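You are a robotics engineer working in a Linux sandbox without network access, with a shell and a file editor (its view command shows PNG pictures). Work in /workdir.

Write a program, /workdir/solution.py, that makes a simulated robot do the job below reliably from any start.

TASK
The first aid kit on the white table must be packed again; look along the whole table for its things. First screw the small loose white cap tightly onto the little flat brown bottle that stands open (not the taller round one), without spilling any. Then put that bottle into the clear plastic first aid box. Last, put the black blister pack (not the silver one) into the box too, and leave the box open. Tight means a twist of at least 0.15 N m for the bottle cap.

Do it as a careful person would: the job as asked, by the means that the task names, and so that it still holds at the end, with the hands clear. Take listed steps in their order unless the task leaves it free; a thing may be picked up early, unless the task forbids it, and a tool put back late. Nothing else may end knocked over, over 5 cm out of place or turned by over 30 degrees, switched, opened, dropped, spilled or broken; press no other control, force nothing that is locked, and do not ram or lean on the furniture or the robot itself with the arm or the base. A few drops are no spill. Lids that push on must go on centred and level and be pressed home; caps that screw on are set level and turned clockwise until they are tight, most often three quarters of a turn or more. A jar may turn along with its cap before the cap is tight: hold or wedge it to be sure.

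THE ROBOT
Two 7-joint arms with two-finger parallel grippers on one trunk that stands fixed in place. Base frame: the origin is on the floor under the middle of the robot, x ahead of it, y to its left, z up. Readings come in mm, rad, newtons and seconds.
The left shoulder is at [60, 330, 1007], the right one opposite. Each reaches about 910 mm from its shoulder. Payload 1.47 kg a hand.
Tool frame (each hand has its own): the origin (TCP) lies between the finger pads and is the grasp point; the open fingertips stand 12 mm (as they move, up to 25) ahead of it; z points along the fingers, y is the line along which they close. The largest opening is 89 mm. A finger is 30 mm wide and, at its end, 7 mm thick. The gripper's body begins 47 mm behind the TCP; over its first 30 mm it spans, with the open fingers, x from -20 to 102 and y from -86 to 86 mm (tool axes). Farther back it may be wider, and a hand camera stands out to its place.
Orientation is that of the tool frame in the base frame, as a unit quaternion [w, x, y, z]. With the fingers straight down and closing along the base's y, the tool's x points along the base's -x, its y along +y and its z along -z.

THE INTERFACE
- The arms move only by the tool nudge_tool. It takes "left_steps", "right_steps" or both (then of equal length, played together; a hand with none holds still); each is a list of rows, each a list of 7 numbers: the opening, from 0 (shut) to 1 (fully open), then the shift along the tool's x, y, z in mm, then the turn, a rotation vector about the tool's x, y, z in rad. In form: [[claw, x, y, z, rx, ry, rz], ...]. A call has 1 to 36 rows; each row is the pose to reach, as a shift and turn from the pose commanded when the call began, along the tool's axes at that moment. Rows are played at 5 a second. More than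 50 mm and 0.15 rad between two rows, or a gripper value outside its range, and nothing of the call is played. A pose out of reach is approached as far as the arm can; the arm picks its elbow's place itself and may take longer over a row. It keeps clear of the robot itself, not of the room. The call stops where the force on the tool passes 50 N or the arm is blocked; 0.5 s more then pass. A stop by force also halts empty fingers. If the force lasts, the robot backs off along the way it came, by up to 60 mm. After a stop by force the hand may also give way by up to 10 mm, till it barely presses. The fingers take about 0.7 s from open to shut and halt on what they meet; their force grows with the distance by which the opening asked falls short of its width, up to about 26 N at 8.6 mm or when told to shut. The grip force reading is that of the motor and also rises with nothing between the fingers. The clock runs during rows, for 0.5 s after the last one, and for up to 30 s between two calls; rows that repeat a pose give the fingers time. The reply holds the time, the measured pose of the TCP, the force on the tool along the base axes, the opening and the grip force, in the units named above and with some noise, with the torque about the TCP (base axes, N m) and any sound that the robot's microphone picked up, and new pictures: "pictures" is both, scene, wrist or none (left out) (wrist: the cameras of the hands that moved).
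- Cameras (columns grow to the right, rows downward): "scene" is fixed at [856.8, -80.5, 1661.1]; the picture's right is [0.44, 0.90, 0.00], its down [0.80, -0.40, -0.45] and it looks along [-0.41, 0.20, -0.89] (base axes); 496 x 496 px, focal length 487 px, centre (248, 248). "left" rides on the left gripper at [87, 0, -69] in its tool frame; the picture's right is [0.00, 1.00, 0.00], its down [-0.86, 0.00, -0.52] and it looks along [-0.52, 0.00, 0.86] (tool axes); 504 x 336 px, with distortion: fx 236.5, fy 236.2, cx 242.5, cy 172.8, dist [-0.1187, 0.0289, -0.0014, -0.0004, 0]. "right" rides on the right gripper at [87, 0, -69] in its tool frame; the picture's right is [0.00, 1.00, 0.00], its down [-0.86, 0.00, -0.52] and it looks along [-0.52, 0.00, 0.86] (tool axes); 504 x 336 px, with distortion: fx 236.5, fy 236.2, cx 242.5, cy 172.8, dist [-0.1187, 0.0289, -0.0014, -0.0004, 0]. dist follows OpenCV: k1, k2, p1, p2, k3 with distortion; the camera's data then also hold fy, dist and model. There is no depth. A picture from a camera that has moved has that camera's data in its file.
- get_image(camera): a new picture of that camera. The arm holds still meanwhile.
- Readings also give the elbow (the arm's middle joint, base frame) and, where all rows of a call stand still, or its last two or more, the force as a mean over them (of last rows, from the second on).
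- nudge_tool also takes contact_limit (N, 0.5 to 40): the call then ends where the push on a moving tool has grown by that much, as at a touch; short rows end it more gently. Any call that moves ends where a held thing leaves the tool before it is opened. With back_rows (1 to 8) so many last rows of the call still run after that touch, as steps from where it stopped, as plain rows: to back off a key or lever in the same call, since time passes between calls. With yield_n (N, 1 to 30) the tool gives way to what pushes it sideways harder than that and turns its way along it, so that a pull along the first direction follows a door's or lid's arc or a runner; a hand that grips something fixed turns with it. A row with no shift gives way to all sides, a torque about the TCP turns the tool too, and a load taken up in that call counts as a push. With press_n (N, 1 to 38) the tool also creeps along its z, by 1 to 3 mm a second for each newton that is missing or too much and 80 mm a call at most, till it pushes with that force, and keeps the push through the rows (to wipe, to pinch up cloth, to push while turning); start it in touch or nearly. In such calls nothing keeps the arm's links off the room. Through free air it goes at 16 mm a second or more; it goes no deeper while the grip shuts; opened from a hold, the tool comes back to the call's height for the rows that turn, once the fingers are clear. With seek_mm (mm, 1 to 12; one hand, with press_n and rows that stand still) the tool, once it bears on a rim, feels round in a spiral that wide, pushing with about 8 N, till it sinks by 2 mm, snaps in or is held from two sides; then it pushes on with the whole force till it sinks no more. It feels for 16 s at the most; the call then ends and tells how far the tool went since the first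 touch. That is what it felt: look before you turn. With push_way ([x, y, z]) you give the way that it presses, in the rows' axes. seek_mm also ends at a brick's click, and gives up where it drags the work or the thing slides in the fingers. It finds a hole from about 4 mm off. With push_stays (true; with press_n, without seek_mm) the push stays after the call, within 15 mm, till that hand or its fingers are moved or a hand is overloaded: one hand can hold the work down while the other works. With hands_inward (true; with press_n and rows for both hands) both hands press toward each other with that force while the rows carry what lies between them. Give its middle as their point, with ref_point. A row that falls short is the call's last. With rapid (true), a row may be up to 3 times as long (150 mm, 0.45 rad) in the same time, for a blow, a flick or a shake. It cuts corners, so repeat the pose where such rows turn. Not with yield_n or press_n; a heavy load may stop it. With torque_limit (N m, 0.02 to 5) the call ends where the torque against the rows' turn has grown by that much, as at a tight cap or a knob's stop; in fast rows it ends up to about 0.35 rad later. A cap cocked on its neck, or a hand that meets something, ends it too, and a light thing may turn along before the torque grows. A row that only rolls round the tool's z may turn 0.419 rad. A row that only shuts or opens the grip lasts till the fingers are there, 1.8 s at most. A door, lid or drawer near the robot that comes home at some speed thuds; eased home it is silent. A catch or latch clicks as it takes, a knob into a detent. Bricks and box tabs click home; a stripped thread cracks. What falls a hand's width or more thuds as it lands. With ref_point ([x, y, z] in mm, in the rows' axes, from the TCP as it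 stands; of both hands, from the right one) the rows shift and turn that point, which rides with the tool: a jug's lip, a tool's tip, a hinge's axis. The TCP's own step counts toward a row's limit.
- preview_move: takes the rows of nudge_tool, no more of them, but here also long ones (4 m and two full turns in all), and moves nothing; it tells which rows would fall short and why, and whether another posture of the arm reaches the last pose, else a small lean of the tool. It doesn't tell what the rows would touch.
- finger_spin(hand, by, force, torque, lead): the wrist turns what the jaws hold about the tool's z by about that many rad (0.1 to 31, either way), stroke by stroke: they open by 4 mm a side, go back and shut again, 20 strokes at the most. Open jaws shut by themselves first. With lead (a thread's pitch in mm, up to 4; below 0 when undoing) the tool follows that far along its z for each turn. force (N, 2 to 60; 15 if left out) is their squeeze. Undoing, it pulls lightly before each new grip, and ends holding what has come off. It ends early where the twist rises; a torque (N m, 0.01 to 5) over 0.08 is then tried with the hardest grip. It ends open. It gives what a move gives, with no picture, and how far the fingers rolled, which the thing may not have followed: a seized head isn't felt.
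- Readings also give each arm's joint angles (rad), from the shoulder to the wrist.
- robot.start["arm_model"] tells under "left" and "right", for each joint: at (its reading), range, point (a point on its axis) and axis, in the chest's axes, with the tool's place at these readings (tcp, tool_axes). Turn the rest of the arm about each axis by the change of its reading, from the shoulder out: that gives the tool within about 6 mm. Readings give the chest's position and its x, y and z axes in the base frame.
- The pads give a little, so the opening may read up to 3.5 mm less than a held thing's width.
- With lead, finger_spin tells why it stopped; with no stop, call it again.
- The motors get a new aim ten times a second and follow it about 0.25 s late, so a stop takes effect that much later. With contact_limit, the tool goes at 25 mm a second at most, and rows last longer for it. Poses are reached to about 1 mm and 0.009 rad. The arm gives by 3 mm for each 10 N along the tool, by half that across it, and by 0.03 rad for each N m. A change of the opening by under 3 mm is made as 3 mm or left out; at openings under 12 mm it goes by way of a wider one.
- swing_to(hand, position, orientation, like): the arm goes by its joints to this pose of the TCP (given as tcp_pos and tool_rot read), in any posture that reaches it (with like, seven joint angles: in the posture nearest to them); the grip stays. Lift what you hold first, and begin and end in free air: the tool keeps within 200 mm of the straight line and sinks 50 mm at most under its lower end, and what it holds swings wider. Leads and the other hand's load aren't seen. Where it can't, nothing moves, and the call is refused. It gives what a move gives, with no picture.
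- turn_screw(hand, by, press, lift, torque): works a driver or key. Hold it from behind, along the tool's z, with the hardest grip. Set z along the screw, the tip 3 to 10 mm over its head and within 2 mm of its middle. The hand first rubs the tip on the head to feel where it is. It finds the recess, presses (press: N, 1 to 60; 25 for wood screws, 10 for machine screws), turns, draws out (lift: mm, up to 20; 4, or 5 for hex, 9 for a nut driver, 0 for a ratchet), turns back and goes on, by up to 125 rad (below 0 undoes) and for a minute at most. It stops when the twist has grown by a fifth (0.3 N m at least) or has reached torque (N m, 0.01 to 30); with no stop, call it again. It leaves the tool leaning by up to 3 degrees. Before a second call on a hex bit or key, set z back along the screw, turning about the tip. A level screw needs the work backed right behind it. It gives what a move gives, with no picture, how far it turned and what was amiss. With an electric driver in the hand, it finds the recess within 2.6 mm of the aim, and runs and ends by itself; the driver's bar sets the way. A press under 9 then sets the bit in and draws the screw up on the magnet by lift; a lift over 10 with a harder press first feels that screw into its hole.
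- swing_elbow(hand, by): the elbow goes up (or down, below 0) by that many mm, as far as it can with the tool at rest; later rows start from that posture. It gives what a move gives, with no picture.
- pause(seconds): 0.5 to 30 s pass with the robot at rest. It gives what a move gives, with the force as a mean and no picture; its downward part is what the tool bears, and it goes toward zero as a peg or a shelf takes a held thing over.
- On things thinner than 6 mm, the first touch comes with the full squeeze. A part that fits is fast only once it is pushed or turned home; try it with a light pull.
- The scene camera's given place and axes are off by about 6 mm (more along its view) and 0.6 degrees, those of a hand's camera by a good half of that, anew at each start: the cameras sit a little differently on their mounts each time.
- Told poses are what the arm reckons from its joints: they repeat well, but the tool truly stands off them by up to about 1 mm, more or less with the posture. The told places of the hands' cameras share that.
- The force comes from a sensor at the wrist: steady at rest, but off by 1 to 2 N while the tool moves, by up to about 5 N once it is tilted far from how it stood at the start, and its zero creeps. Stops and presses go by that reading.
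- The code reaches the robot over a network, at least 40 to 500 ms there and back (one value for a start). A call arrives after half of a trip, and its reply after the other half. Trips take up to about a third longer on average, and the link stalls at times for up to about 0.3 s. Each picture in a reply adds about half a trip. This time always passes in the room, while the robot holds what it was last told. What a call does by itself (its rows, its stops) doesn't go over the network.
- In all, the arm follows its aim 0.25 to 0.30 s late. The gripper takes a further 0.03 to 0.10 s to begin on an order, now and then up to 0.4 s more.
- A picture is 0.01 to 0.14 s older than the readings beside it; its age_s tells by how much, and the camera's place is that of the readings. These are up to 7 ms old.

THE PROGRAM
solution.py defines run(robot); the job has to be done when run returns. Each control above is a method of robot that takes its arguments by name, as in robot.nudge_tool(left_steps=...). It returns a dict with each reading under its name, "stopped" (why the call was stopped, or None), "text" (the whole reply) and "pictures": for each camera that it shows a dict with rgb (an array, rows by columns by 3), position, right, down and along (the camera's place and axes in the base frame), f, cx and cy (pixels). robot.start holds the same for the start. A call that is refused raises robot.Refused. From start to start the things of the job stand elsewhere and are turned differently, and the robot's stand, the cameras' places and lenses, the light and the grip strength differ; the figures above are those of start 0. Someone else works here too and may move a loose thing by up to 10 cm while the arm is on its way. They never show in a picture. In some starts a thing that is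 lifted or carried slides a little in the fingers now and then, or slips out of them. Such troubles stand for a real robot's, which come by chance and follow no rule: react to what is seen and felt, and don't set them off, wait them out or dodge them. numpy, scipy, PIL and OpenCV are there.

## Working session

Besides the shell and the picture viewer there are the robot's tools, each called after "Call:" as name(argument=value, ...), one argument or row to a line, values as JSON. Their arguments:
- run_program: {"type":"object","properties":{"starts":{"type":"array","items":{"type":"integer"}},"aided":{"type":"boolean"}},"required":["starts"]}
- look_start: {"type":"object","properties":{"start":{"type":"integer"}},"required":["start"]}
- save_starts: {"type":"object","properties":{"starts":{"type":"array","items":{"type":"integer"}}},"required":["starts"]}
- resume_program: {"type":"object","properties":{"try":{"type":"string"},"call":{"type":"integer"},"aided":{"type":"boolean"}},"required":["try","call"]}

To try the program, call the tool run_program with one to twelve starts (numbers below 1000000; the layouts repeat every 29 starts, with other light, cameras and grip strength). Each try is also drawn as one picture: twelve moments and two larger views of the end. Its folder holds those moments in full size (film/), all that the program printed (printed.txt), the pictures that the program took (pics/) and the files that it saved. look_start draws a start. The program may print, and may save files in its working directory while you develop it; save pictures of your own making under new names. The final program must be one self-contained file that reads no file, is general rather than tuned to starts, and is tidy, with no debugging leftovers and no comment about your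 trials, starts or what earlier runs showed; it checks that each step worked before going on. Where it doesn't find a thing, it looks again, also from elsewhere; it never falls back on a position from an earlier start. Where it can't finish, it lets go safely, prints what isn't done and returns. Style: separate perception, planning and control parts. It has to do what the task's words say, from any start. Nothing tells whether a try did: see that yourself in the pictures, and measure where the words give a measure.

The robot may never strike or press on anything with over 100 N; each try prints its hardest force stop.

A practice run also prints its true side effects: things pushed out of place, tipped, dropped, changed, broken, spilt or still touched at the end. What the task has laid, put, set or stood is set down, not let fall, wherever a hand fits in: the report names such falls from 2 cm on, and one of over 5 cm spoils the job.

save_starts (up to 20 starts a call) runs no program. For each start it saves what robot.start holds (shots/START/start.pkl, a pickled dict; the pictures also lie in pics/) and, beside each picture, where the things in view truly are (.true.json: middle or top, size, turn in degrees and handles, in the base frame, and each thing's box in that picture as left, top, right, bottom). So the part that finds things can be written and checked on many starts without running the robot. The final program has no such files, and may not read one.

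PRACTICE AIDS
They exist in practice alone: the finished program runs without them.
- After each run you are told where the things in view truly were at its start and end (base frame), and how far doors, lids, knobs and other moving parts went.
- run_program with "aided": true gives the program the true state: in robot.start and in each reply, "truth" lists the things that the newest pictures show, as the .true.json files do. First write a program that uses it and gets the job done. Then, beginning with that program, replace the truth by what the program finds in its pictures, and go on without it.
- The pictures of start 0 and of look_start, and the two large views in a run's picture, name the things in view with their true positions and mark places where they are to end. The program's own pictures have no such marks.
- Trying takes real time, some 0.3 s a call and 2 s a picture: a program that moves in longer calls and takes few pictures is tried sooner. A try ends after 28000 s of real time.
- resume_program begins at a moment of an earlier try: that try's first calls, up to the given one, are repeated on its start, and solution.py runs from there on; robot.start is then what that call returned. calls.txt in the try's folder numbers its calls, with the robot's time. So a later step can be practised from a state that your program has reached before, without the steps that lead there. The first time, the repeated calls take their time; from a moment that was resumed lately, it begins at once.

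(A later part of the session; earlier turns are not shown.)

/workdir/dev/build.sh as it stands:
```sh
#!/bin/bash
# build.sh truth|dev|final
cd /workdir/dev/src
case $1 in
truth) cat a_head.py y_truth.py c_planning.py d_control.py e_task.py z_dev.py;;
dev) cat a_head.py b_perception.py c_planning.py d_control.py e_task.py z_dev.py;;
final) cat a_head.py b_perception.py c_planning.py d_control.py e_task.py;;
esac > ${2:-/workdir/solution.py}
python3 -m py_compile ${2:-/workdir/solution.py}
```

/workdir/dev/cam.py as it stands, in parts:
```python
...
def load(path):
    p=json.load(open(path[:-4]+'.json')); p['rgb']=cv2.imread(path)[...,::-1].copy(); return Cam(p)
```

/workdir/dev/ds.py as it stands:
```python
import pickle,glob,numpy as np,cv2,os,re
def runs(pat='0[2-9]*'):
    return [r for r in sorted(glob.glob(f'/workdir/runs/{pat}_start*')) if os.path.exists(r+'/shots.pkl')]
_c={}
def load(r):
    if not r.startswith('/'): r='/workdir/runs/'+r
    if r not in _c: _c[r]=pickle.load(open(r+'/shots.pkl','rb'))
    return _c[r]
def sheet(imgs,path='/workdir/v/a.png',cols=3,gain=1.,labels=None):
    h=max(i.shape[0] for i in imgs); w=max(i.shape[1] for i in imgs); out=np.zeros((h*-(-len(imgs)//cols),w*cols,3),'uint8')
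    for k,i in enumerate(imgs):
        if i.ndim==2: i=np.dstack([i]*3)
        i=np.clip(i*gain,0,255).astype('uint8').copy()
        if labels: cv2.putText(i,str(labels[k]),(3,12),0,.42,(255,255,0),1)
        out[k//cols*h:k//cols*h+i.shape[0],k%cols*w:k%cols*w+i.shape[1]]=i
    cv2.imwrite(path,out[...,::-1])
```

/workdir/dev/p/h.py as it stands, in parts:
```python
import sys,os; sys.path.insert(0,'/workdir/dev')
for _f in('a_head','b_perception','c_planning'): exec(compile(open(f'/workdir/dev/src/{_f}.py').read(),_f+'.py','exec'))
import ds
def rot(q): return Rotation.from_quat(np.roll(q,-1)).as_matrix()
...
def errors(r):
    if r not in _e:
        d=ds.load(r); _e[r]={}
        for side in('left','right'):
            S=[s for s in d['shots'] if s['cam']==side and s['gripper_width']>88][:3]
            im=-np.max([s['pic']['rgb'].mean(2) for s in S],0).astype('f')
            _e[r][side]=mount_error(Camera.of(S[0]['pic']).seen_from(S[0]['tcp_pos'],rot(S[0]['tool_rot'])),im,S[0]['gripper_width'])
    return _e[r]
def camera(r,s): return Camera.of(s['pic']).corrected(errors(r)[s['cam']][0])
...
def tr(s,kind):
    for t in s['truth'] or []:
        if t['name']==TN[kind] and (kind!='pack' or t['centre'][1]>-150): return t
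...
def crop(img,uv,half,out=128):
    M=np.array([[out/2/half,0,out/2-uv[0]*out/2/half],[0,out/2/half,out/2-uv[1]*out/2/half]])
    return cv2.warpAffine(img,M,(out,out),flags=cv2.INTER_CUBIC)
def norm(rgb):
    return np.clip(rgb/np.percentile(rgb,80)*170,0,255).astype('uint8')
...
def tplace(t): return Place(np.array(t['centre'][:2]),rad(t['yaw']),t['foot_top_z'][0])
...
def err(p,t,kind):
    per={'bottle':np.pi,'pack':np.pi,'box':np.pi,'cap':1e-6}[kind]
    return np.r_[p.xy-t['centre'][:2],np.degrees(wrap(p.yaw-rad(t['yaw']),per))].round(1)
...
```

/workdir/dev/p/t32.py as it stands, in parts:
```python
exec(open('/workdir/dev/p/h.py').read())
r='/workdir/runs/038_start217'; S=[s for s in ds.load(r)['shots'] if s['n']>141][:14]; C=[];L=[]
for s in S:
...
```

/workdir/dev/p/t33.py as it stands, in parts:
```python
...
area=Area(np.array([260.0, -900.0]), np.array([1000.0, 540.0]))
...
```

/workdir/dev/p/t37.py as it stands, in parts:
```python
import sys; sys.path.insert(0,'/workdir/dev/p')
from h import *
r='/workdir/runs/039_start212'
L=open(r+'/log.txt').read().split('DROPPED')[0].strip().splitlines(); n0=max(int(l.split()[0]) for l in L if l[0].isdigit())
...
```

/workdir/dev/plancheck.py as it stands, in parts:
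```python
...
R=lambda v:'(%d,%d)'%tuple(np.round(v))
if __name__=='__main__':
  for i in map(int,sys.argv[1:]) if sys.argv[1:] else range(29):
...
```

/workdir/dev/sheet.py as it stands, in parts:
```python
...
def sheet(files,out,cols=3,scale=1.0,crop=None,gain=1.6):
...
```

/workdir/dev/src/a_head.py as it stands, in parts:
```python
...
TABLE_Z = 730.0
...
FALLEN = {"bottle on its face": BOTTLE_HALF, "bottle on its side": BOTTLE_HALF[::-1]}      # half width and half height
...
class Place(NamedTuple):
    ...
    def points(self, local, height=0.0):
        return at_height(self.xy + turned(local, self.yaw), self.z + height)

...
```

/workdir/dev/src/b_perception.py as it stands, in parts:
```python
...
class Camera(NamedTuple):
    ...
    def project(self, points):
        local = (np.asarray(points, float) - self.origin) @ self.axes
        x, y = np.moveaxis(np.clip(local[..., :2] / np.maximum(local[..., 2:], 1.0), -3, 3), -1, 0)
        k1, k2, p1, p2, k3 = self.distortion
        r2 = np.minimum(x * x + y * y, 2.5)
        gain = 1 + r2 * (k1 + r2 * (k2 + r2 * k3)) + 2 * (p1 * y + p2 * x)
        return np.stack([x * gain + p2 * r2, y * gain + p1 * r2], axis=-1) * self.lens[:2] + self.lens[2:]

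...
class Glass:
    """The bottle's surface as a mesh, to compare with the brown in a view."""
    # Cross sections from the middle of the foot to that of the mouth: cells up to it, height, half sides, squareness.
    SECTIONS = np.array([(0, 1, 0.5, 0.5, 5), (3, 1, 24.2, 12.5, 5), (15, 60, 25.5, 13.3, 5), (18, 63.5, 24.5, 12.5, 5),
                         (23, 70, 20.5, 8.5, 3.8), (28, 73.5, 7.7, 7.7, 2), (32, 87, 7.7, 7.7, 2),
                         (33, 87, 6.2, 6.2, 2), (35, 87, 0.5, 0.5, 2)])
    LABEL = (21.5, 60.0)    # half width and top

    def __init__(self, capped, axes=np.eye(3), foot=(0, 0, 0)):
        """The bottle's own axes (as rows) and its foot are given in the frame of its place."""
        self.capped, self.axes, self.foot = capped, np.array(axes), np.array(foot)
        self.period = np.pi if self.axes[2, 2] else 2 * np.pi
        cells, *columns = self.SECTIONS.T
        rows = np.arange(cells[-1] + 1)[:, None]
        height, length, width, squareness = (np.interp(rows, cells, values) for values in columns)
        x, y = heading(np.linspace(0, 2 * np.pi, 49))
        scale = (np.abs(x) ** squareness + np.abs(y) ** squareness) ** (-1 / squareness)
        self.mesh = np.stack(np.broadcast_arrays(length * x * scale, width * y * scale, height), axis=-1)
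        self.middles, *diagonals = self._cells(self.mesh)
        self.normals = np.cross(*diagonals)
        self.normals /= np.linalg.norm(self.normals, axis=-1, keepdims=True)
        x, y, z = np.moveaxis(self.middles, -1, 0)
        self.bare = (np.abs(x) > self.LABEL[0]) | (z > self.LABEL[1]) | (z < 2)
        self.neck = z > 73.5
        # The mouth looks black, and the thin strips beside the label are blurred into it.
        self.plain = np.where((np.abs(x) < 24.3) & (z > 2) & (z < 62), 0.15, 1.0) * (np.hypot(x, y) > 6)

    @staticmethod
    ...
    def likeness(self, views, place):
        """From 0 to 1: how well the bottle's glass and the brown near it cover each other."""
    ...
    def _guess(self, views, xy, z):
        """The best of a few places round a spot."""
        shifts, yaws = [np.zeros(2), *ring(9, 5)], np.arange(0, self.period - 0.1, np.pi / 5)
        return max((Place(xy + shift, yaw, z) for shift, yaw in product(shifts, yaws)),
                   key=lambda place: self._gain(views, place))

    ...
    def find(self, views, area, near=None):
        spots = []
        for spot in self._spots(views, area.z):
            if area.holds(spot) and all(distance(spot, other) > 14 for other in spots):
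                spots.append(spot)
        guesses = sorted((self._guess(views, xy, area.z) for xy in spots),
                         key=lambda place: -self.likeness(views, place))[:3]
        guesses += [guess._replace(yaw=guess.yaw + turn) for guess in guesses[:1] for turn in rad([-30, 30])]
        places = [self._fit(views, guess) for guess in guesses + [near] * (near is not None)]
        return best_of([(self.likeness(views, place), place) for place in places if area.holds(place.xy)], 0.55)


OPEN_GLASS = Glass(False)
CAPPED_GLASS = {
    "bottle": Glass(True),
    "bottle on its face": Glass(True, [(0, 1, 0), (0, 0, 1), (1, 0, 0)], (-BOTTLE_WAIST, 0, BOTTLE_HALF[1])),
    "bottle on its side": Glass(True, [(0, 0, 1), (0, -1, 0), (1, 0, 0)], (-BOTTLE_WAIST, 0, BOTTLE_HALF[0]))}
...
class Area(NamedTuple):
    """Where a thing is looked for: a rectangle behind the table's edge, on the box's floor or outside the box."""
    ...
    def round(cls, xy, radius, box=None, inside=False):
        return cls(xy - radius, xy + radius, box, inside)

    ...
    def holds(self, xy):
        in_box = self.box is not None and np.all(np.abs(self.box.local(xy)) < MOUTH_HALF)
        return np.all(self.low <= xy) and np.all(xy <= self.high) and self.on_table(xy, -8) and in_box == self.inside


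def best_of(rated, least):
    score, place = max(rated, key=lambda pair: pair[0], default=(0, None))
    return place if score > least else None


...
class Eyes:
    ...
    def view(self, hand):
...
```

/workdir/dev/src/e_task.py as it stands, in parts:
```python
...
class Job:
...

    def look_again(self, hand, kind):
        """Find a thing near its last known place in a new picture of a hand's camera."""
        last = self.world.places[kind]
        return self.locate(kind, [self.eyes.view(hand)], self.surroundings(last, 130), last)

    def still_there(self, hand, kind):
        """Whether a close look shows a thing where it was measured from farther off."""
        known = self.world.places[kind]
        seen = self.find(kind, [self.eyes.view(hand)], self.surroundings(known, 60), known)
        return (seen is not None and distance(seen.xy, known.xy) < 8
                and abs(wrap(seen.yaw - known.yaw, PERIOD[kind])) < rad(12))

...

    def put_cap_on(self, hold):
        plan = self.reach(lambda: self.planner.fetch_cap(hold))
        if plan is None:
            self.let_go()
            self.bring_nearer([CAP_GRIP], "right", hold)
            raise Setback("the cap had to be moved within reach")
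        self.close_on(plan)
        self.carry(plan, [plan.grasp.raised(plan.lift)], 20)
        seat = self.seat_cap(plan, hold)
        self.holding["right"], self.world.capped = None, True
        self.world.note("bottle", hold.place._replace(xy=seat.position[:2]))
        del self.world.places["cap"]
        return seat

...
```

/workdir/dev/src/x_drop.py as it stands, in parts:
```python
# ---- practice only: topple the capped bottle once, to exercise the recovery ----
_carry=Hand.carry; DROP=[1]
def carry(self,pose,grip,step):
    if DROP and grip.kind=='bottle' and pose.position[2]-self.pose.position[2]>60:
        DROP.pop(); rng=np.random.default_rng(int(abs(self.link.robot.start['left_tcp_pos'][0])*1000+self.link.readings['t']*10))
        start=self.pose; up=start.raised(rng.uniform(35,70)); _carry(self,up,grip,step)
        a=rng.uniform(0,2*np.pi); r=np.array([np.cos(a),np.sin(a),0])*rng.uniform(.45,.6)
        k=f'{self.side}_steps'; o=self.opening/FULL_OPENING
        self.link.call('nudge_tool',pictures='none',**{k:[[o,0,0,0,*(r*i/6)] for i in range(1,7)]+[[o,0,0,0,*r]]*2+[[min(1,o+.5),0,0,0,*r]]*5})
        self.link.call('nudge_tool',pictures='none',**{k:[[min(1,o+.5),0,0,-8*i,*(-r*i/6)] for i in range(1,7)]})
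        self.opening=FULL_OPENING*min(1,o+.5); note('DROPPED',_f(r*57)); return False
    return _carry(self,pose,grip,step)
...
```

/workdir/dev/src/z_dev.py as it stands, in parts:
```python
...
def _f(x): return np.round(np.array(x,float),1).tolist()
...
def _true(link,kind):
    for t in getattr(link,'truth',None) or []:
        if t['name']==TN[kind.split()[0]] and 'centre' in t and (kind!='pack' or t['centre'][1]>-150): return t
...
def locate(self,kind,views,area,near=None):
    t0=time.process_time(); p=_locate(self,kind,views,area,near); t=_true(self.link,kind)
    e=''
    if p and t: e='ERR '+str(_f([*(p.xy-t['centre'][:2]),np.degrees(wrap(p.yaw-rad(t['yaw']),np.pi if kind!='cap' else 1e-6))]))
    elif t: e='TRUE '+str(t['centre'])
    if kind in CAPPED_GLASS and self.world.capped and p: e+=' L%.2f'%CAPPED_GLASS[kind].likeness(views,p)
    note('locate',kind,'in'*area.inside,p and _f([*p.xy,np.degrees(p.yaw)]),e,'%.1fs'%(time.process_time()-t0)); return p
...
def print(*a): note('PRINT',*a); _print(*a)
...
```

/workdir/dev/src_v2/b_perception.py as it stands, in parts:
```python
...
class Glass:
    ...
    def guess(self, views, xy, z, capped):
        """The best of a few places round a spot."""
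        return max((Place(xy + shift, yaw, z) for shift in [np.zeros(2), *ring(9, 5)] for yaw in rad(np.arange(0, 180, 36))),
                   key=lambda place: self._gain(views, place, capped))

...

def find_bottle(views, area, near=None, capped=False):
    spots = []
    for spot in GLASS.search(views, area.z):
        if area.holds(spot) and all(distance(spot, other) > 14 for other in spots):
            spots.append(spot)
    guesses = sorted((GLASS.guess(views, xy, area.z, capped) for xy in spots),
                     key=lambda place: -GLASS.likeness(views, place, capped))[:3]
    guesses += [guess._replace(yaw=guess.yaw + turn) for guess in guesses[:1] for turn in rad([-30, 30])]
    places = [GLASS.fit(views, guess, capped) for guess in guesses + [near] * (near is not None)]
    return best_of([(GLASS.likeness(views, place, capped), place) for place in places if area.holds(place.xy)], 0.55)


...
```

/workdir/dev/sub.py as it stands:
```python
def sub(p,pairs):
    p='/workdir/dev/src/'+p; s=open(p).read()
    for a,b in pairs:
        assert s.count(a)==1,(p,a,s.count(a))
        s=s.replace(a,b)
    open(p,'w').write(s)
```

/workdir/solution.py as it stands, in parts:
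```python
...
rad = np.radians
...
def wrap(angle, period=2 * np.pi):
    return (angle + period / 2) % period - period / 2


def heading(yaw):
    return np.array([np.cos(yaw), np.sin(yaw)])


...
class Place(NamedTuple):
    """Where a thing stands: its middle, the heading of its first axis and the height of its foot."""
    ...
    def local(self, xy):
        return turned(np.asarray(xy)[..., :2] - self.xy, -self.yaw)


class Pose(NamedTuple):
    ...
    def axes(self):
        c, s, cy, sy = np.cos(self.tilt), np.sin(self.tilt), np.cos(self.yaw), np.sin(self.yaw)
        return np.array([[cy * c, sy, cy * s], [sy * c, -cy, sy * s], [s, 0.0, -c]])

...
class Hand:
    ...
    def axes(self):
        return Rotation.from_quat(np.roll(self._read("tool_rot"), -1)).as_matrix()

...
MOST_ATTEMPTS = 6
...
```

View /workdir/v/a.png

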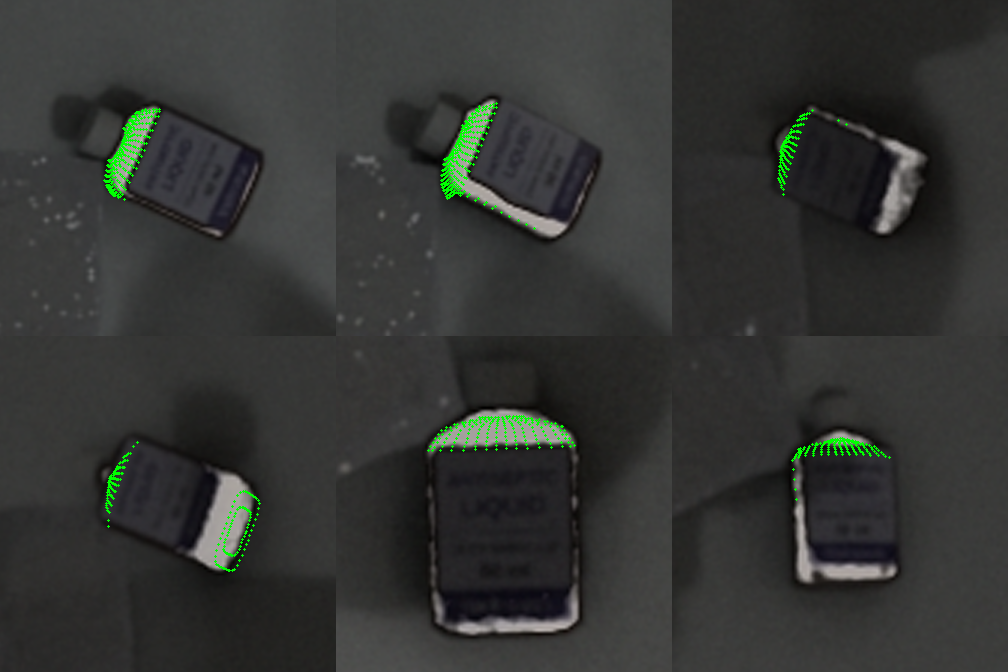

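```bash
cd /workdir/dev; python3 - <<'EOF'
from sub import sub
sub('b_perception.py',[
("""    SECTIONS = np.array([(0, 1, 0.5, 0.5, 5), (3, 1, 24.2, 12.5, 5), (15, 60, 25.5, 13.3, 5), (18, 63.5, 24.5, 12.5, 5),
                         (23, 70, 20.5, 8.5, 3.8), (28, 73.5, 7.7, 7.7, 2), (32, 87, 7.7, 7.7, 2),
                         (33, 87, 6.2, 6.2, 2), (35, 87, 0.5, 0.5, 2)])
    LABEL = (21.5, 60.0)    # half width and top
""","""    SECTIONS = np.array([(0, 1, 0.5, 0.5, 5), (4, 1, 24.2, 12.5, 5), (16, 60, 25.5, 13.3, 5), (19, 63.5, 24.5, 12.5, 5),
                         (24, 70, 20.5, 8.5, 3.8), (29, 73.5, 7.7, 7.7, 2), (33, 87, 7.7, 7.7, 2),
                         (34, 87, 6.2, 6.2, 2), (36, 87, 0.5, 0.5, 2)])
    LABEL = (21.5, 6.0, 60.0)       # half width, bottom and top
"""),
("""        self.bare = (np.abs(x) > self.LABEL[0]) | (z > self.LABEL[1]) | (z < 2)
""","""        self.bare = (np.abs(x) > self.LABEL[0]) | (z < self.LABEL[1]) | (z > self.LABEL[2])
"""),
("* (np.hypot(x, y) > 6)","* ~(self.neck & (np.hypot(x, y) < 6))"),
("""        # The mouth looks black, and the thin strips beside the label are blurred into it.
        self.plain = np.where((np.abs(x) < 24.3) & (z > 2) & (z < 62), 0.15, 1.0) * ~(self.neck & (np.hypot(x, y) < 6))
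""","""        # The mouth looks black, and the thin strips round the label are blurred into it.
        self.plain = np.where((np.abs(x) < 24.3) & (z > 2) & (z < 60), 0.15, 1.0) * ~(self.neck & (np.hypot(x, y) < 6))
"""),
])
EOF
python3 p/t37.py
cat > p/t38.py <<'EOF'
# regression of the standing bottle's finder: old sources against new, on the shots of aided runs
import sys; sys.path.insert(0,'/workdir/dev/p')
from h import *
old={}
for f in('a_head','b_perception'): exec(compile(open(f'/workdir/dev/src_v6/{f}.py').read(),f,'exec'),old)
R=[r for r in ds.runs('03*')][int(sys.argv[1])::2]; res={}
for r in R:
    d=ds.load(r); S=[s for s in d['shots'] if s['cam']!='scene' and s['truth']]
    if not S: ds._c.clear(); continue
    capped=False; n=0
    for s in S:
        t=tr(s,'bottle'); tag=s['tag']
        if 'stow' in tag: capped=True
        if not t or t.get('tilt',0)>5 or not('bottle' in tag and ('look_again' in tag or 'still_there' in tag)) or 'put_cap_on' in tag: continue
        v=view(r,s); near=tplace(t)._replace(z=TABLE_Z); near=near._replace(xy=near.xy+(2,-2),yaw=near.yaw+.04); area=Area.round(near.xy,60)
        g=CAPPED_GLASS['bottle'] if capped else OPEN_GLASS
        p=g.find([v],area,near); q=old['find_bottle']([v],area,near,capped)
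        key=(capped,'still' in tag,rot(s['tool_rot'])[2,0]<-.5)
        row=[np.r_[np.abs(err(x,t,'bottle')),L(x)] if x else np.full(4,np.nan) for x,L in((p,lambda x:g.likeness([v],x)),(q,lambda x:old['GLASS'].likeness([v],x,capped)))]
        res.setdefault(key,[]).append(row)
    ds._c.clear()
for k,v in sorted(res.items()):
    v=np.array(v); print(k,len(v))
    for i,name in enumerate(('new','old')): print('  ',name,'miss',np.isnan(v[:,i,0]).sum(),'rms',np.sqrt(np.nanmean(v[:,i,:3]**2,0)).round(2),'max',np.nanmax(v[:,i,:3],0),'minL',np.nanmin(v[:,i,3]).round(2))
EOF
ls /workdir/runs/03*/shots.pkl | wc -l
export OMP_NUM_THREADS=1 OPENBLAS_NUM_THREADS=1; (timeout 560 python3 p/t38.py 0 >/tmp/a.txt 2>&1 & timeout 560 python3 p/t38.py 1 > /tmp/b.txt 2>&1; wait); cat /tmp/a.txt /tmp/b.txt
```

```text
110 [165. 138.] 0.47 fit [ 2.3 -1.3] -1.2 [182. 111.] 0.56
112 [288. 129.] 0.57 fit [ 1.3 -3.5] 0.0 [336. 107.] 0.7
118 [116. 134.] 0.36 fit [ 3.6 -0.6] 2.2 [161. 117.] 0.52
120 [258. 154.] 0.49 fit [ 6.1 -1. ] -0.1 [348.  78.] 0.76
126 [459. 231.] 0.59 fit [1.7 0.1] -0.2 [562. 167.] 0.74
128 [131. 161.] 0.32 fit [ 4.7 -0.4] -2.4 [213. 113.] 0.6
62
(False, False, np.False_) 22
   new miss 0 rms [0.82 1.34 1.32] max [1.9 3.3 2.9] minL 0.75
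   old miss 0 rms [0.82 1.35 1.27] max [1.9 3.3 2.9] minL 0.75
(False, False, np.True_) 29
   new miss 0 rms [2.25 3.73 1.75] max [5.4 9.5 3.9] minL 0.61
   old miss 0 rms [2.56 3.76 1.88] max [ 8.4 11.6  4. ] minL 0.59
(False, True, np.False_) 21
   new miss 0 rms [0.82 1.59 1.38] max [1.6 3.  2.4] minL 0.74
   old miss 0 rms [0.83 1.6  1.42] max [1.5 3.  2.4] minL 0.74
(False, True, np.True_) 25
   new miss 0 rms [3.87 6.31 2.38] max [17.9 27.8  7.8] minL 0.63
   old miss 1 rms [1.59 3.09 1.93] max [5.4 7.8 6.4] minL 0.68
(True, False, np.False_) 22
   new miss 0 rms [0.49 1.3  1.41] max [1.3 2.6 3.2] minL 0.73
   old miss 0 rms [0.47 1.31 1.4 ] max [1.2 2.6 3.2] minL 0.72
(True, True, np.False_) 22
   new miss 0 rms [0.56 1.29 1.53] max [1.2 2.1 2.7] minL 0.78
   old miss 0 rms [0.56 1.29 1.53] max [1.2 2.1 2.8] minL 0.78
(False, False, np.False_) 20
   new miss 0 rms [0.88 1.04 1.32] max [2.1 2.3 2.5] minL 0.8
   old miss 0 rms [0.88 1.04 1.33] max [2.1 2.3 2.5] minL 0.8
(False, False, np.True_) 22
   new miss 0 rms [2.9  4.89 1.43] max [ 5.8 10.5  3.4] minL 0.84
   old miss 0 rms [1.23 1.97 1.62] max [3.  3.5 4.2] minL 0.83
(False, True, np.False_) 20
   new miss 0 rms [0.74 1.18 1.44] max [1.5 2.7 3.3] minL 0.78
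   old miss 0 rms [0.72 1.19 1.42] max [1.5 2.7 3.3] minL 0.78
(False, True, np.True_) 21
   new miss 0 rms [1.78 2.55 2.08] max [3.7 5.6 4.2] minL 0.81
   old miss 0 rms [2.23 3.55 2.2 ] max [4.1 6.7 4.7] minL 0.8
(True, False, np.False_) 23
   new miss 0 rms [0.65 1.29 1.37] max [1.9 2.4 3.8] minL 0.71
   old miss 0 rms [0.62 1.28 1.3 ] max [1.8 2.4 3.8] minL 0.7
(True, True, np.False_) 23
   new miss 0 rms [0.55 1.13 1.33] max [1.8 2.5 2.5] minL 0.79
   old miss 0 rms [0.56 1.13 1.37] max [1.8 2.5 2.6] minL 0.79
```

```bash
cd /workdir/dev; python3 - <<'EOF'
from sub import sub
sub('b_perception.py',[
("""        self.period = np.pi if self.axes[2, 2] else 2 * np.pi
""","""        self.fallen = self.axes[2, 2] == 0
"""),
("""        self.bare = (np.abs(x) > self.LABEL[0]) | (z < self.LABEL[1]) | (z > self.LABEL[2])
""","""        self.bare = (np.abs(x) > self.LABEL[0]) | (z > self.LABEL[2]) | (self.fallen & (z < self.LABEL[1]))
"""),
("""        # The mouth looks black, and the thin strips round the label are blurred into it.
        self.plain = np.where((np.abs(x) < 24.3) & (z > 2) & (z < 60), 0.15, 1.0) * ~(self.neck & (np.hypot(x, y) < 6))
""","""        # The mouth looks black, and the thin strips round a label that faces the camera are blurred into it.
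        mouth, strips = self.neck & (np.hypot(x, y) < 6), (np.abs(x) < 24.3) & (z > 2) & (z < 63)
        self.plain = np.where(self.fallen & strips, 0.15, 1.0) * ~mouth
"""),
("""np.arange(0, self.period - 0.1, np.pi / 5)""","""rad(np.arange(0, 360 if self.fallen else 180, 36))"""),
("""        guesses += [guess._replace(yaw=guess.yaw + turn) for guess in guesses[:1] for turn in rad([-30, 30])]
""","""        turns = rad([-30, 30, 180] if self.fallen else [-30, 30])
        guesses += [guess._replace(yaw=guess.yaw + turn) for guess in guesses[:1] for turn in turns]
"""),
("""        return best_of([(self.likeness(views, place), place) for place in places if area.holds(place.xy)], 0.55)
""","""        return best_of([(self.likeness(views, place), place) for place in places if area.holds(place.xy)],
                       0.4 if self.fallen else 0.55)
"""),
])
EOF
python3 p/t37.py; python3 p/t33.py | tail -9
python3 - <<'EOF'
s=open('/workdir/dev/src/x_drop.py').read()
s=s.replace("DROP=[1]","DROP=[1,1]; MOST_ATTEMPTS=4")
s=s.replace("a=rng.uniform(0,2*np.pi); r=np.array([np.cos(a),np.sin(a),0])*rng.uniform(.45,.6)","r=np.array([rng.choice([-.55,.55]),rng.uniform(-.25,.25),0]) if rng.random()<.6 else np.array([0,rng.choice([-.8,.8]),0])")
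open('/workdir/dev/src/x_drop.py','w').write(s)
s=open('/workdir/dev/src/z_dev.py').read()
s=s.replace("    if p and t: e=","""    if t and t.get('tilt',0)>45 and kind in CAPPED_GLASS:
        c=_true(self.link,'cap'); e='LYING '+str(t['centre'])
        if c and p: d=np.subtract(c['centre'],t['centre'])[:2]; y=np.arctan2(d[1],d[0]); q=Place(t['centre'][:2]-9.5*heading(y),y); e+=' ERR '+str(_f([*q.local(p.xy),np.degrees(wrap(p.yaw-y))]))
    elif p and t: e=""")
open('/workdir/dev/src/z_dev.py','w').write(s)
EOF
./build.sh dev; cat src/x_drop.py >> /workdir/solution.py; python3 -m py_compile /workdir/solution.py
```

```text
110 [165.  73.] 0.58 fit [ 1.2 -2. ] -0.1 [178.  56.] 0.66
112 [288.  75.] 0.64 fit [ 1.  -3.3] 0.0 [336.  53.] 0.78
118 [116.  91.] 0.42 fit [ 3.7 -0.7] 2.1 [161.  74.] 0.61
120 [258. 123.] 0.52 fit [ 5.9 -1.3] -0.3 [349.  49.] 0.81
126 [459.  85.] 0.72 fit [1.3 0.2] -0.5 [566.  66.] 0.86
128 [131. 107.] 0.37 fit [ 4.  -0.3] -1.4 [214.  65.] 0.69
bottle None 3.1
    [712.2  -8.4] -44 0.53
    [712.2  -8.4] 136 0.53
bottle on its face None 3.6
    [697.6 -36. ] 7 0.27
    [725.1 -10.9] 132 0.17
bottle on its side (array([714.1,  -9.9]), 319, np.float64(0.83)) 3.6
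    [714.4  -9.9] -42 0.83
    [716.6 -12.2] 139 0.79
```

Call:
run_program(
  starts=[212,213,214,216],
  aided=true,
)

```text
start 212: the program ran to its end; ended at 768 s after 390 calls; force stops 0; side effects: none; picture: runs/040_start212/film.png
truly, at the start (base frame, mm): antiseptic bottle middle [632.0, -173.0, 773.0], turned -13.0 degrees; first aid box middle [536.0, 211.0, 770.0], turned 1.0 degrees; blister pack middle [363.0, 403.0, 732.0], turned 61.0 degrees; surgical tape roll middle [489.0, 130.0, 757.0], turned 90.0 degrees; gauze bandage middle [494.0, 217.0, 751.0]; bottle cap middle [410.0, -110.0, 737.0], turned 0.0 degrees; crepe bandage middle [580.0, 48.0, 750.0]; first aid lid middle [536.0, 210.0, 736.0], turned -179.0 degrees; cotton wool roll middle [537.0, 288.0, 753.0]; contents list middle [385.0, -345.0, 731.0], its own corners [[338.0, -422.0, 730.0], [443.0, -415.0, 730.0], [432.0, -268.0, 730.0], [328.0, -275.0, 731.0]], 100% lying open; blister pack middle [495.0, -310.0, 732.0], turned 14.0 degrees
truly, at the end (base frame, mm): antiseptic bottle middle [583.0, 150.0, 779.0], turned 90.0 degrees; first aid box middle [536.0, 210.0, 770.0], turned 1.0 degrees; blister pack middle [560.0, 213.0, 738.0], turned 92.0 degrees; cotton wool roll middle [537.0, 287.0, 753.0]; contents list middle [385.0, -345.0, 731.0], its own corners [[338.0, -422.0, 730.0], [443.0, -415.0, 730.0], [432.0, -268.0, 730.0], [328.0, -275.0, 731.0]], 100% lying open; blister pack middle [495.0, -310.0, 732.0], turned 14.0 degrees; gauze bandage middle [495.0, 216.0, 751.0]; Monday lid middle [572.0, -322.0, 754.0], turned to -0.0 degrees (shut 0.0, open 125.0); bottle cap middle [583.0, 150.0, 819.0], turned -172.0 degrees;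 tweezer arm middle [507.0, -391.0, 735.0], turned to -0.0 degrees (shut 0.0, open 2.0); tweezers middle [500.0, -390.0, 732.0], turned 84.0 degrees; lid middle [455.0, -590.0, 859.0], turned 80.0 degrees; Tuesday lid middle [598.0, -321.0, 754.0], turned to -0.0 degrees (shut 0.0, open 125.0); first aid lid middle [536.0, 210.0, 736.0], turned -179.0 degrees; hand gel pump bottle pump middle [362.0, -625.0, 928.0], slid to -0.0 (shut 0.0, open 13.0); Wednesday lid middle [624.0, -320.0, 754.0], turned to -0.0 degrees (shut 0.0, open 125.0)
truly, parts that move: Monday lid turns from 0 (shut) to 125 (open) degrees: -0 at the start, -0 to -0 on the way, -0 at the end; tweezer arm turns from 0 (shut) to 2 (open) degrees: -0 at the start, -0 to -0 on the way, -0 at the end; Tuesday lid turns from 0 (shut) to 125 (open) degrees: -0 at the start, -0 to -0 on the way, -0 at the end; Wednesday lid turns from 0 (shut) to 125 (open) degrees: -0 at the start, -0 to -0 on the way, -0 at the end; Thursday lid turns from 0 (shut) to 125 (open) degrees: -0 at the start, -0 to -0 on the way, -0 at the end; Saturday lid turns from 0 (shut) to 125 (open) degrees: -0 at the start, -0 to -0 on the way, -0 at the end; Sunday lid turns from 0 (shut) to 125 (open) degrees: -0 at the start, -0 to -0 on the way, -0 at the end; Friday lid turns from 0 (shut) to 125 (open) degrees: -0 at the start, -0 to -0 on the way, -0 at the end
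The cap is tight: 0.23 N m after 351 degrees.
Attempt 1: the flat brown bottle slipped out of the fingers.
Attempt 2: there is no way to stand the fallen bottle up.
Attempt 3: the flat brown bottle slipped out of the fingers.
The kit is packed.

start 213: the program ran to its end; ended at 730 s after 322 calls; force stops 0; side effects: none; picture: runs/040_start213/film.png
truly, at the start (base frame, mm): antiseptic bottle middle [589.0, 45.0, 773.0], turned 63.0 degrees; first aid box middle [786.0, 261.0, 770.0], turned 1.0 degrees; blister pack middle [686.0, 478.0, 732.0], turned -67.0 degrees; gauze bandage middle [744.0, 267.0, 751.0]; surgical tape roll middle [739.0, 180.0, 757.0], turned 90.0 degrees; cotton wool roll middle [787.0, 338.0, 753.0]; first aid lid middle [786.0, 260.0, 736.0], turned -179.0 degrees; bottle cap middle [660.0, -60.0, 737.0], turned 0.0 degrees
truly, at the end (base frame, mm): antiseptic bottle middle [832.0, 198.0, 779.0], turned -89.0 degrees; first aid box middle [786.0, 260.0, 770.0], turned 1.0 degrees; blister pack middle [811.0, 261.0, 738.0], turned -88.0 degrees; contents list middle [635.0, -295.0, 731.0], its own corners [[588.0, -372.0, 730.0], [693.0, -365.0, 730.0], [682.0, -218.0, 730.0], [578.0, -225.0, 731.0]], 100% lying open; hand gel pump bottle middle [610.0, -565.0, 818.0], turned 100.0 degrees; inspection card middle [705.0, -435.0, 730.0], its own corners [[652.0, -478.0, 730.0], [762.0, -472.0, 730.0], [758.0, -392.0, 730.0], [648.0, -398.0, 730.0]], 100% lying open; gauze bandage middle [745.0, 266.0, 751.0]; surgical tape roll middle [739.0, 180.0, 757.0], turned 90.0 degrees; blister pack middle [745.0, -260.0, 732.0], turned 14.0 degrees; tweezer arm middle [757.0, -341.0, 735.0], turned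 to -0.0 degrees (shut 0.0, open 2.0); tweezers middle [750.0, -340.0, 732.0], turned 84.0 degrees; cotton wool roll middle [787.0, 337.0, 753.0]
truly, parts that move: tweezer arm turns from 0 (shut) to 2 (open) degrees: -0 at the start, -0 to -0 on the way, -0 at the end; Monday lid turns from 0 (shut) to 125 (open) degrees: -0 at the start, -0 to -0 on the way, -0 at the end; Tuesday lid turns from 0 (shut) to 125 (open) degrees: -0 at the start, -0 to -0 on the way, -0 at the end; Wednesday lid turns from 0 (shut) to 125 (open) degrees: -0 at the start, -0 to -0 on the way, -0 at the end; Thursday lid turns from 0 (shut) to 125 (open) degrees: -0 at the start, -0 to -0 on the way, -0 at the end; Friday lid turns from 0 (shut) to 125 (open) degrees: -0 at the start, -0 to -0 on the way, -0 at the end; Saturday lid turns from 0 (shut) to 125 (open) degrees: -0 at the start, -0 to -0 on the way, -0 at the end
The cap is tight: 0.23 N m after 352 degrees.
Attempt 1: the flat brown bottle slipped out of the fingers.
Attempt 2: the flat brown bottle slipped out of the fingers.
The kit is packed.

start 214: the program ran to its end; ended at 667 s after 310 calls; force stops 0; side effects: none; picture: runs/040_start214/film.png
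truly, at the start (base frame, mm): antiseptic bottle middle [546.0, 108.0, 773.0], turned 72.0 degrees; first aid box middle [736.0, 211.0, 770.0], turned 1.0 degrees; blister pack middle [582.0, 365.0, 732.0], turned 117.0 degrees; cotton wool roll middle [737.0, 288.0, 753.0]; gauze bandage middle [694.0, 217.0, 751.0]; bottle cap middle [610.0, -110.0, 737.0], turned 0.0 degrees; surgical tape roll middle [689.0, 130.0, 757.0], turned 90.0 degrees; first aid lid middle [736.0, 210.0, 736.0], turned -179.0 degrees
truly, at the end (base frame, mm): antiseptic bottle middle [776.0, 137.0, 779.0], turned -179.0 degrees; first aid box middle [736.0, 211.0, 770.0], turned 1.0 degrees; blister pack middle [759.0, 213.0, 738.0], turned 92.0 degrees; contents list middle [585.0, -345.0, 731.0], its own corners [[538.0, -422.0, 730.0], [643.0, -415.0, 730.0], [632.0, -268.0, 730.0], [528.0, -275.0, 731.0]], 100% lying open; rubber stamp middle [550.0, -525.0, 769.0], turned 80.0 degrees; hand gel pump bottle middle [560.0, -615.0, 818.0], turned 100.0 degrees; blister pack middle [695.0, -310.0, 732.0], turned 14.0 degrees; gauze bandage middle [694.0, 217.0, 751.0]; cotton wool roll middle [737.0, 288.0, 753.0]; surgical tape roll middle [689.0, 130.0, 757.0], turned 90.0 degrees; first aid lid middle [736.0, 210.0, 736.0], turned -179.0 degrees; bottle cap middle [776.0, 137.0, 819.0], turned 65.0 degrees
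truly, parts that move: tweezer arm turns from 0 (shut) to 2 (open) degrees: -0 at the start, -0 to -0 on the way, -0 at the end; Sunday lid turns from 0 (shut) to 125 (open) degrees: -0 at the start, -0 to -0 on the way, -0 at the end; Monday lid turns from 0 (shut) to 125 (open) degrees: -0 at the start, -0 to -0 on the way, -0 at the end; Tuesday lid turns from 0 (shut) to 125 (open) degrees: -0 at the start, -0 to -0 on the way, -0 at the end; Wednesday lid turns from 0 (shut) to 125 (open) degrees: -0 at the start, -0 to -0 on the way, -0 at the end; Thursday lid turns from 0 (shut) to 125 (open) degrees: -0 at the start, -0 to -0 on the way, -0 at the end; Friday lid turns from 0 (shut) to 125 (open) degrees: -0 at the start, -0 to -0 on the way, -0 at the end; Saturday lid turns from 0 (shut) to 125 (open) degrees: -0 at the start, -0 to -0 on the way, -0 at the end
The cap is tight: 0.24 N m after 350 degrees.
Attempt 1: the flat brown bottle slipped out of the fingers.
Attempt 2: the flat brown bottle slipped out of the fingers.
The kit is packed.

start 216: the program ran to its end; ended at 455 s after 198 calls; force stops 0; side effects: none; picture: runs/040_start216/film.png
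truly, at the start (base frame, mm): antiseptic bottle middle [634.0, -39.0, 773.0], turned -149.0 degrees; first aid box middle [736.0, 211.0, 770.0], turned 1.0 degrees; blister pack middle [572.0, 307.0, 732.0], turned 116.0 degrees; surgical tape roll middle [689.0, 130.0, 757.0], turned 90.0 degrees; gauze bandage middle [694.0, 217.0, 751.0]; cotton wool roll middle [737.0, 288.0, 753.0]; first aid lid middle [736.0, 210.0, 736.0], turned -179.0 degrees; bottle cap middle [610.0, -110.0, 737.0], turned 0.0 degrees
truly, at the end (base frame, mm): antiseptic bottle middle [682.0, 50.0, 744.0], turned -65.0 degrees; first aid box middle [736.0, 211.0, 770.0], turned 1.0 degrees; blister pack middle [572.0, 307.0, 732.0], turned 116.0 degrees; contents list middle [585.0, -345.0, 731.0], its own corners [[538.0, -422.0, 730.0], [643.0, -415.0, 730.0], [632.0, -268.0, 730.0], [528.0, -275.0, 731.0]], 100% lying open; rubber stamp middle [550.0, -525.0, 769.0], turned 80.0 degrees; lid middle [655.0, -590.0, 859.0], turned 80.0 degrees; hand gel pump bottle middle [560.0, -615.0, 818.0], turned 100.0 degrees; gauze bandage middle [694.0, 217.0, 751.0]; blister pack middle [695.0, -310.0, 732.0], turned 14.0 degrees; inspection card middle [655.0, -485.0, 730.0], its own corners [[602.0, -528.0, 730.0], [712.0, -522.0, 730.0], [708.0, -442.0, 730.0], [598.0, -448.0, 730.0]], 100% lying open; tweezer arm middle [707.0, -391.0, 735.0], turned to -0.0 degrees (shut 0.0, open 2.0); cotton wool roll middle [737.0, 288.0, 753.0]; tweezers middle [700.0, -390.0, 732.0], turned 84.0 degrees; surgical tape roll middle [689.0, 130.0, 757.0], turned 90.0 degrees; medicine bottle middle [655.0, -590.0, 798.0], turned 80.0 degrees; Monday lid middle [772.0, -322.0, 754.0], turned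 to -0.0 degrees (shut 0.0, open 125.0)
truly, parts that move: hand gel pump bottle pump slides from 0 (shut) to 13 (open) mm: -0 at the start, -0 to -0 on the way, -0 at the end; tweezer arm turns from 0 (shut) to 2 (open) degrees: -0 at the start, -0 to -0 on the way, -0 at the end; Monday lid turns from 0 (shut) to 125 (open) degrees: -0 at the start, -0 to -0 on the way, -0 at the end; Tuesday lid turns from 0 (shut) to 125 (open) degrees: -0 at the start, -0 to -0 on the way, -0 at the end; Wednesday lid turns from 0 (shut) to 125 (open) degrees: -0 at the start, -0 to -0 on the way, -0 at the end; Thursday lid turns from 0 (shut) to 125 (open) degrees: -0 at the start, -0 to -0 on the way, -0 at the end; Friday lid turns from 0 (shut) to 125 (open) degrees: -0 at the start, -0 to -0 on the way, -0 at the end; Saturday lid turns from 0 (shut) to 125 (open) degrees: -0 at the start, -0 to -0 on the way, -0 at the end
The cap is tight: 0.25 N m after 352 degrees.
Attempt 1: the flat brown bottle slipped out of the fingers.
Attempt 2: the flat brown bottle slipped out of the fingers.
Attempt 3: there is no way to stand the fallen bottle up.
Attempt 4: there is no way to stand the fallen bottle up.
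Not done: put the bottle into the box; put the black blister pack into the box.
```

```bash
cd /workdir/dev; for s in 212 213 214 216; do echo == $s; awk '/DROPPED/{f=1} {if ($1+0>0) n=$1+0} f&&/# /{print n,$0}' /workdir/runs/040_start$s/log.txt | grep -v "locate box\|edge\|pack\| None \| in \[" | sed 's/ *# locate bottle//' | cut -c1-130; done
```

```text
== 212
104     # DROPPED [31.4, -2.2, 0.0]
104     # PRINT Attempt 1: the flat brown bottle slipped out of the fingers.
122 on its face  [748.8, 35.8, 243.3] LYING [749.0, 43.0, 744.0] L0.67 5.1s
125 on its face  [744.7, 36.5, 241.9] LYING [749.0, 43.0, 744.0] ERR [1.8, 0.7, -179.6] L0.58 1.0s
127 on its face  [744.8, 35.3, 60.8] LYING [749.0, 43.0, 744.0] ERR [0.7, 0.0, -0.7] L0.91 0.9s
129 on its face  [745.5, 36.3, 242.9] LYING [749.0, 43.0, 744.0] ERR [2.0, -0.1, -178.6] L0.58 0.8s
143 on its face  [645.3, -129.6, 98.4] LYING [645.0, -136.0, 744.0] ERR [3.1, 1.0, -177.3] L0.64 0.8s
145 on its face  [644.0, -128.3, 276.1] LYING [645.0, -136.0, 744.0] ERR [1.8, -0.2, 0.4] L0.85 0.6s
147 on its face  [645.4, -130.0, 98.7] LYING [645.0, -136.0, 744.0] ERR [3.5, 1.0, -177.0] L0.63 0.8s
172 on its face  [629.1, -45.5, 294.5] LYING [630.0, -55.0, 744.0] L0.67 4.0s
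175 on its face  [627.5, -46.5, 294.3] LYING [630.0, -55.0, 744.0] ERR [0.7, 1.4, -1.0] L0.89 0.5s
177 on its face  [625.3, -44.1, 114.2] LYING [630.0, -55.0, 744.0] ERR [-2.4, 0.4, 179.0] L0.95 0.7s
179 on its face  [627.2, -46.4, 294.6] LYING [630.0, -55.0, 744.0] ERR [0.5, 1.1, -0.7] L0.89 0.7s
194 on its face  [615.6, -106.1, 96.6] LYING [613.0, -96.0, 744.0] ERR [-0.8, -1.3, -0.7] L0.85 0.6s
196 on its face  [614.3, -105.9, 96.7] LYING [613.0, -96.0, 744.0] ERR [-0.5, -0.1, -0.6] L0.90 0.7s
221  [612.9, -77.9, 7.5] ERR [1.9, 1.1, 0.5] L0.69 3.4s
221     # PRINT Attempt 2: there is no way to stand the fallen bottle up.
235  [612.6, -77.7, 6.9] ERR [1.6, 1.3, -0.1] L0.68 3.1s
244  [612.3, -78.2, 6.0] ERR [1.3, 0.8, -1.0] L0.84 0.4s
246  [612.2, -78.3, 6.0] ERR [1.2, 0.7, -1.0] L0.82 0.6s
254     # DROPPED [-31.4, 3.4, 0.0]
254     # PRINT Attempt 3: the flat brown bottle slipped out of the fingers.
271 on its face  [637.5, -108.2, 302.5] LYING [640.0, -116.0, 744.0] L0.81 4.6s
274 on its face  [635.0, -108.1, 302.0] LYING [640.0, -116.0, 744.0] ERR [0.1, 0.1, -0.9] L0.91 0.8s
276 on its face  [635.0, -107.9, 302.3] LYING [640.0, -116.0, 744.0] ERR [0.0, 0.2, -0.6] L0.94 0.9s
300  [655.6, -132.1, 30.8] ERR [1.6, -0.1, -1.2] L0.59 3.3s
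309  [654.5, -132.0, 32.9] ERR [0.5, -0.0, 0.9] L0.85 0.3s
311  [654.7, -131.8, 34.0] ERR [0.7, 0.2, 2.0] L0.86 0.5s
== 213
101     # DROPPED [-31.4, -3.2, 0.0]
101     # PRINT Attempt 1: the flat brown bottle slipped out of the fingers.
119 on its face  [601.1, 31.5, 200.6] LYING [591.0, 29.0, 744.0] ERR [-0.9, 1.3, -0.1] L0.65 4.0s
122 on its face  [598.2, 32.8, 200.5] LYING [591.0, 29.0, 744.0] ERR [1.4, -1.0, -0.2] L0.83 0.6s
124 on its face  [597.4, 32.7, 200.5] LYING [591.0, 29.0, 744.0] ERR [2.2, -1.2, -0.2] L0.93 0.7s
137 on its face  [602.3, 32.6, -118.8] LYING [598.0, 24.0, 744.0] ERR [-0.1, -0.7, 1.7] L0.72 0.8s
139 on its face  [602.5, 32.9, -118.7] LYING [598.0, 24.0, 744.0] ERR [-0.5, -0.6, 1.8] L0.76 0.8s
164  [589.4, 8.0, 150.4] ERR [0.4, -0.0, -0.6] L0.64 3.3s
173  [589.1, 8.3, 151.3] ERR [0.1, 0.3, 0.3] L0.83 0.4s
175  [588.3, 8.0, 153.2] ERR [-0.7, 0.0, 2.2] L0.83 0.3s
183     # DROPPED [0.0, -45.6, 0.0]
183     # PRINT Attempt 2: the flat brown bottle slipped out of the fingers.
199 on its face  [692.0, 88.6, 23.5] LYING [699.0, 93.0, 744.0] L0.68 4.2s
202 on its face  [691.2, 88.9, 25.5] LYING [699.0, 93.0, 744.0] ERR [0.7, -0.6, 1.5] L0.93 0.8s
204 on its face  [690.2, 88.8, 23.7] LYING [699.0, 93.0, 744.0] ERR [-0.2, -0.3, -0.3] L0.97 0.8s
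217 on its face  [617.3, 103.5, 246.6] LYING [614.0, 95.0, 744.0] ERR [0.4, -0.4, -0.0] L0.85 1.0s
219 on its face  [617.3, 104.8, 247.9] LYING [614.0, 95.0, 744.0] ERR [-0.8, -0.8, 1.3] L0.83 0.7s
243  [608.2, 79.5, 159.3] ERR [0.2, 0.5, 1.3] L0.63 3.5s
252  [607.5, 79.3, 158.3] ERR [-0.5, 0.3, 0.3] L0.80 0.5s
254  [607.6, 79.2, 158.5] ERR [-0.4, 0.2, 0.5] L0.83 0.4s
== 214
100     # DROPPED [-31.4, 14.1, 0.0]
100     # PRINT Attempt 1: the flat brown bottle slipped out of the fingers.
118 on its face  [556.9, -50.1, 57.5] LYING [551.0, -58.0, 744.0] ERR [-0.3, 1.1, 178.0] L0.70 4.3s
121 on its face  [554.8, -51.5, 419.9] LYING [551.0, -58.0, 744.0] ERR [1.9, 0.0, -179.7] L0.61 0.8s
123 on its face  [556.1, -51.0, 239.5] LYING [551.0, -58.0, 744.0] ERR [0.9, 0.8, -0.0] L0.90 0.9s
125 on its face  [554.8, -51.5, 417.6] LYING [551.0, -58.0, 744.0] ERR [1.9, 0.0, 178.0] L0.63 0.7s
150 on its face  [608.7, 10.4, 216.2] LYING [598.0, 5.0, 744.0] ERR [-2.2, 2.7, -3.7] L0.68 3.2s
153 on its face  [605.6, 9.8, 219.0] LYING [598.0, 5.0, 744.0] ERR [0.6, 1.1, -0.8] L0.83 0.7s
155 on its face  [607.9, 12.1, 39.1] LYING [598.0, 5.0, 744.0] ERR [-2.6, 0.9, 179.3] L0.95 0.5s
157 on its face  [606.0, 10.2, 219.2] LYING [598.0, 5.0, 744.0] ERR [0.0, 1.1, -0.6] L0.83 0.9s
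170 on its face  [565.0, -17.8, -124.8] LYING [559.0, -26.0, 744.0] ERR [-0.7, 0.1, 0.9] L0.86 0.9s
172 on its face  [564.6, -18.1, -126.0] LYING [559.0, -26.0, 744.0] ERR [-0.2, -0.1, -0.3] L0.87 0.8s
196  [549.9, -40.3, 144.4] ERR [1.9, 0.7, -0.6] L0.73 3.4s
196 on its side  [554.7, -46.2, 503.6] ERR [6.7, -5.2, -1.4] L0.44 4.4s
205  [549.4, -41.7, 145.3] ERR [1.4, -0.7, 0.3] L0.84 0.4s
207  [549.2, -41.3, 146.3] ERR [1.2, -0.3, 1.3] L0.89 0.4s
215     # DROPPED [0.0, -45.6, 0.0]
215     # PRINT Attempt 2: the flat brown bottle slipped out of the fingers.
232  [577.9, 32.8, 157.2] ERR [1.9, -0.2, -0.8] L0.73 2.3s
232 on its side  [577.9, 31.4, 330.0] ERR [1.9, -1.6, -8.0] L0.42 2.7s
241  [577.4, 32.1, 158.0] ERR [1.4, -0.9, -0.0] L0.85 0.3s
243  [576.9, 31.9, 160.2] ERR [0.9, -1.1, 2.2] L0.87 0.6s
== 216
100     # DROPPED [-31.4, -0.8, 0.0]
100     # PRINT Attempt 1: the flat brown bottle slipped out of the fingers.
118 on its face  [534.4, -17.6, 210.7] LYING [526.0, -23.0, 744.0] ERR [-0.4, -0.6, 1.5] L0.80 2.9s
121 on its face  [533.9, -17.2, 210.2] LYING [526.0, -23.0, 744.0] ERR [-0.2, -1.2, 1.0] L0.88 1.2s
123 on its face  [534.0, -17.2, 209.0] LYING [526.0, -23.0, 744.0] ERR [-0.4, -1.1, -0.2] L0.89 0.8s
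147  [512.6, -31.1, 118.5] ERR [0.6, -0.1, -2.5] L0.79 3.4s
147 on its side  [515.0, -37.0, 122.3] ERR [3.0, -6.0, 1.3] L0.56 3.1s
156  [512.4, -31.7, 121.1] ERR [0.4, -0.7, 0.1] L0.88 0.3s
158  [512.3, -31.4, 121.3] ERR [0.3, -0.4, 0.3] L0.90 0.6s
167     # DROPPED [31.4, -3.3, 0.0]
167     # PRINT Attempt 2: the flat brown bottle slipped out of the fingers.
184 on its face  [675.3, 46.2, 384.6] LYING [682.0, 50.0, 744.0] L0.64 4.6s
184     # PRINT Attempt 3: there is no way to stand the fallen bottle up.
198 on its face  [675.4, 46.2, 25.2] LYING [682.0, 50.0, 744.0] L0.64 5.4s
198     # PRINT Attempt 4: there is no way to stand the fallen bottle up.
```

```bash
cd /workdir/dev; cat > p/lie.py <<'EOF'
import sys; sys.path.insert(0,'/workdir/dev/p')
from h import *
import pickle,glob
def cases():
    """(run, shots, kind, true place, is survey)"""
    out=[]
    for r in ['/workdir/runs/039_start212']+sorted(glob.glob('/workdir/runs/04[01]_start*')):
        if not os.path.exists(r+'/shots.pkl'): continue
        S=ds.load(r)['shots']; T={}
        for s in S:
            b,c=tr(s,'bottle'),tr(s,'cap')
            if b and c and b.get('tilt',0)>45: d=np.subtract(c['centre'],b['centre'])[:2]; y=np.arctan2(d[1],d[0]); T[tuple(b['centre'])]=Place(b['centre'][:2]-9.5*heading(y),y)
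        i=0
        while i<len(S):
            sv='survey' in S[i]['tag']; G=S[i:i+6] if sv else S[i:i+1]; i+=len(G)
            b=next((tr(s,'bottle') for s in G if tr(s,'bottle')),None)
            if b and tuple(b['centre']) in T and 'inspect' not in G[0]['tag']: out.append((r[-12:],G[0]['n'],[view(r,s) for s in G],list(FALLEN)[b['centre'][2]>752],T[tuple(b['centre'])]))
        ds._c.clear()
    r='/workdir/runs/038_start217'; S=[s for s in ds.load(r)['shots'] if s['n']>141]; p=Place(np.array([714.4,-10]),rad(-43))
    out.append((r[-12:],146,[view(r,s) for s in S[:6]],'bottle on its side',p))
    out+=[(r[-12:],s['n'],[view(r,s)],'bottle on its side',p) for s in S if s['n'] in(146,148,153,155,162)]
    return out
if __name__=='__main__':
    ims=[];lab=[]
    for r,n,V,kind,p in cases():
        if len(V)==1:
            v=V[0]; uv=v.camera.project(p.points((10,0),14)); s=np.linalg.norm(v.camera.project(p.points((10,10),14))-uv)/10
            ims.append(crop(np.uint8(np.clip(v.colour*170,0,255)),uv,70*s,140)); lab.append(f'{r[-3:]} {n}')
    ds.sheet(ims[:42],cols=7,labels=lab)
EOF
python3 p/lie.py
```

```text
(no output)
```

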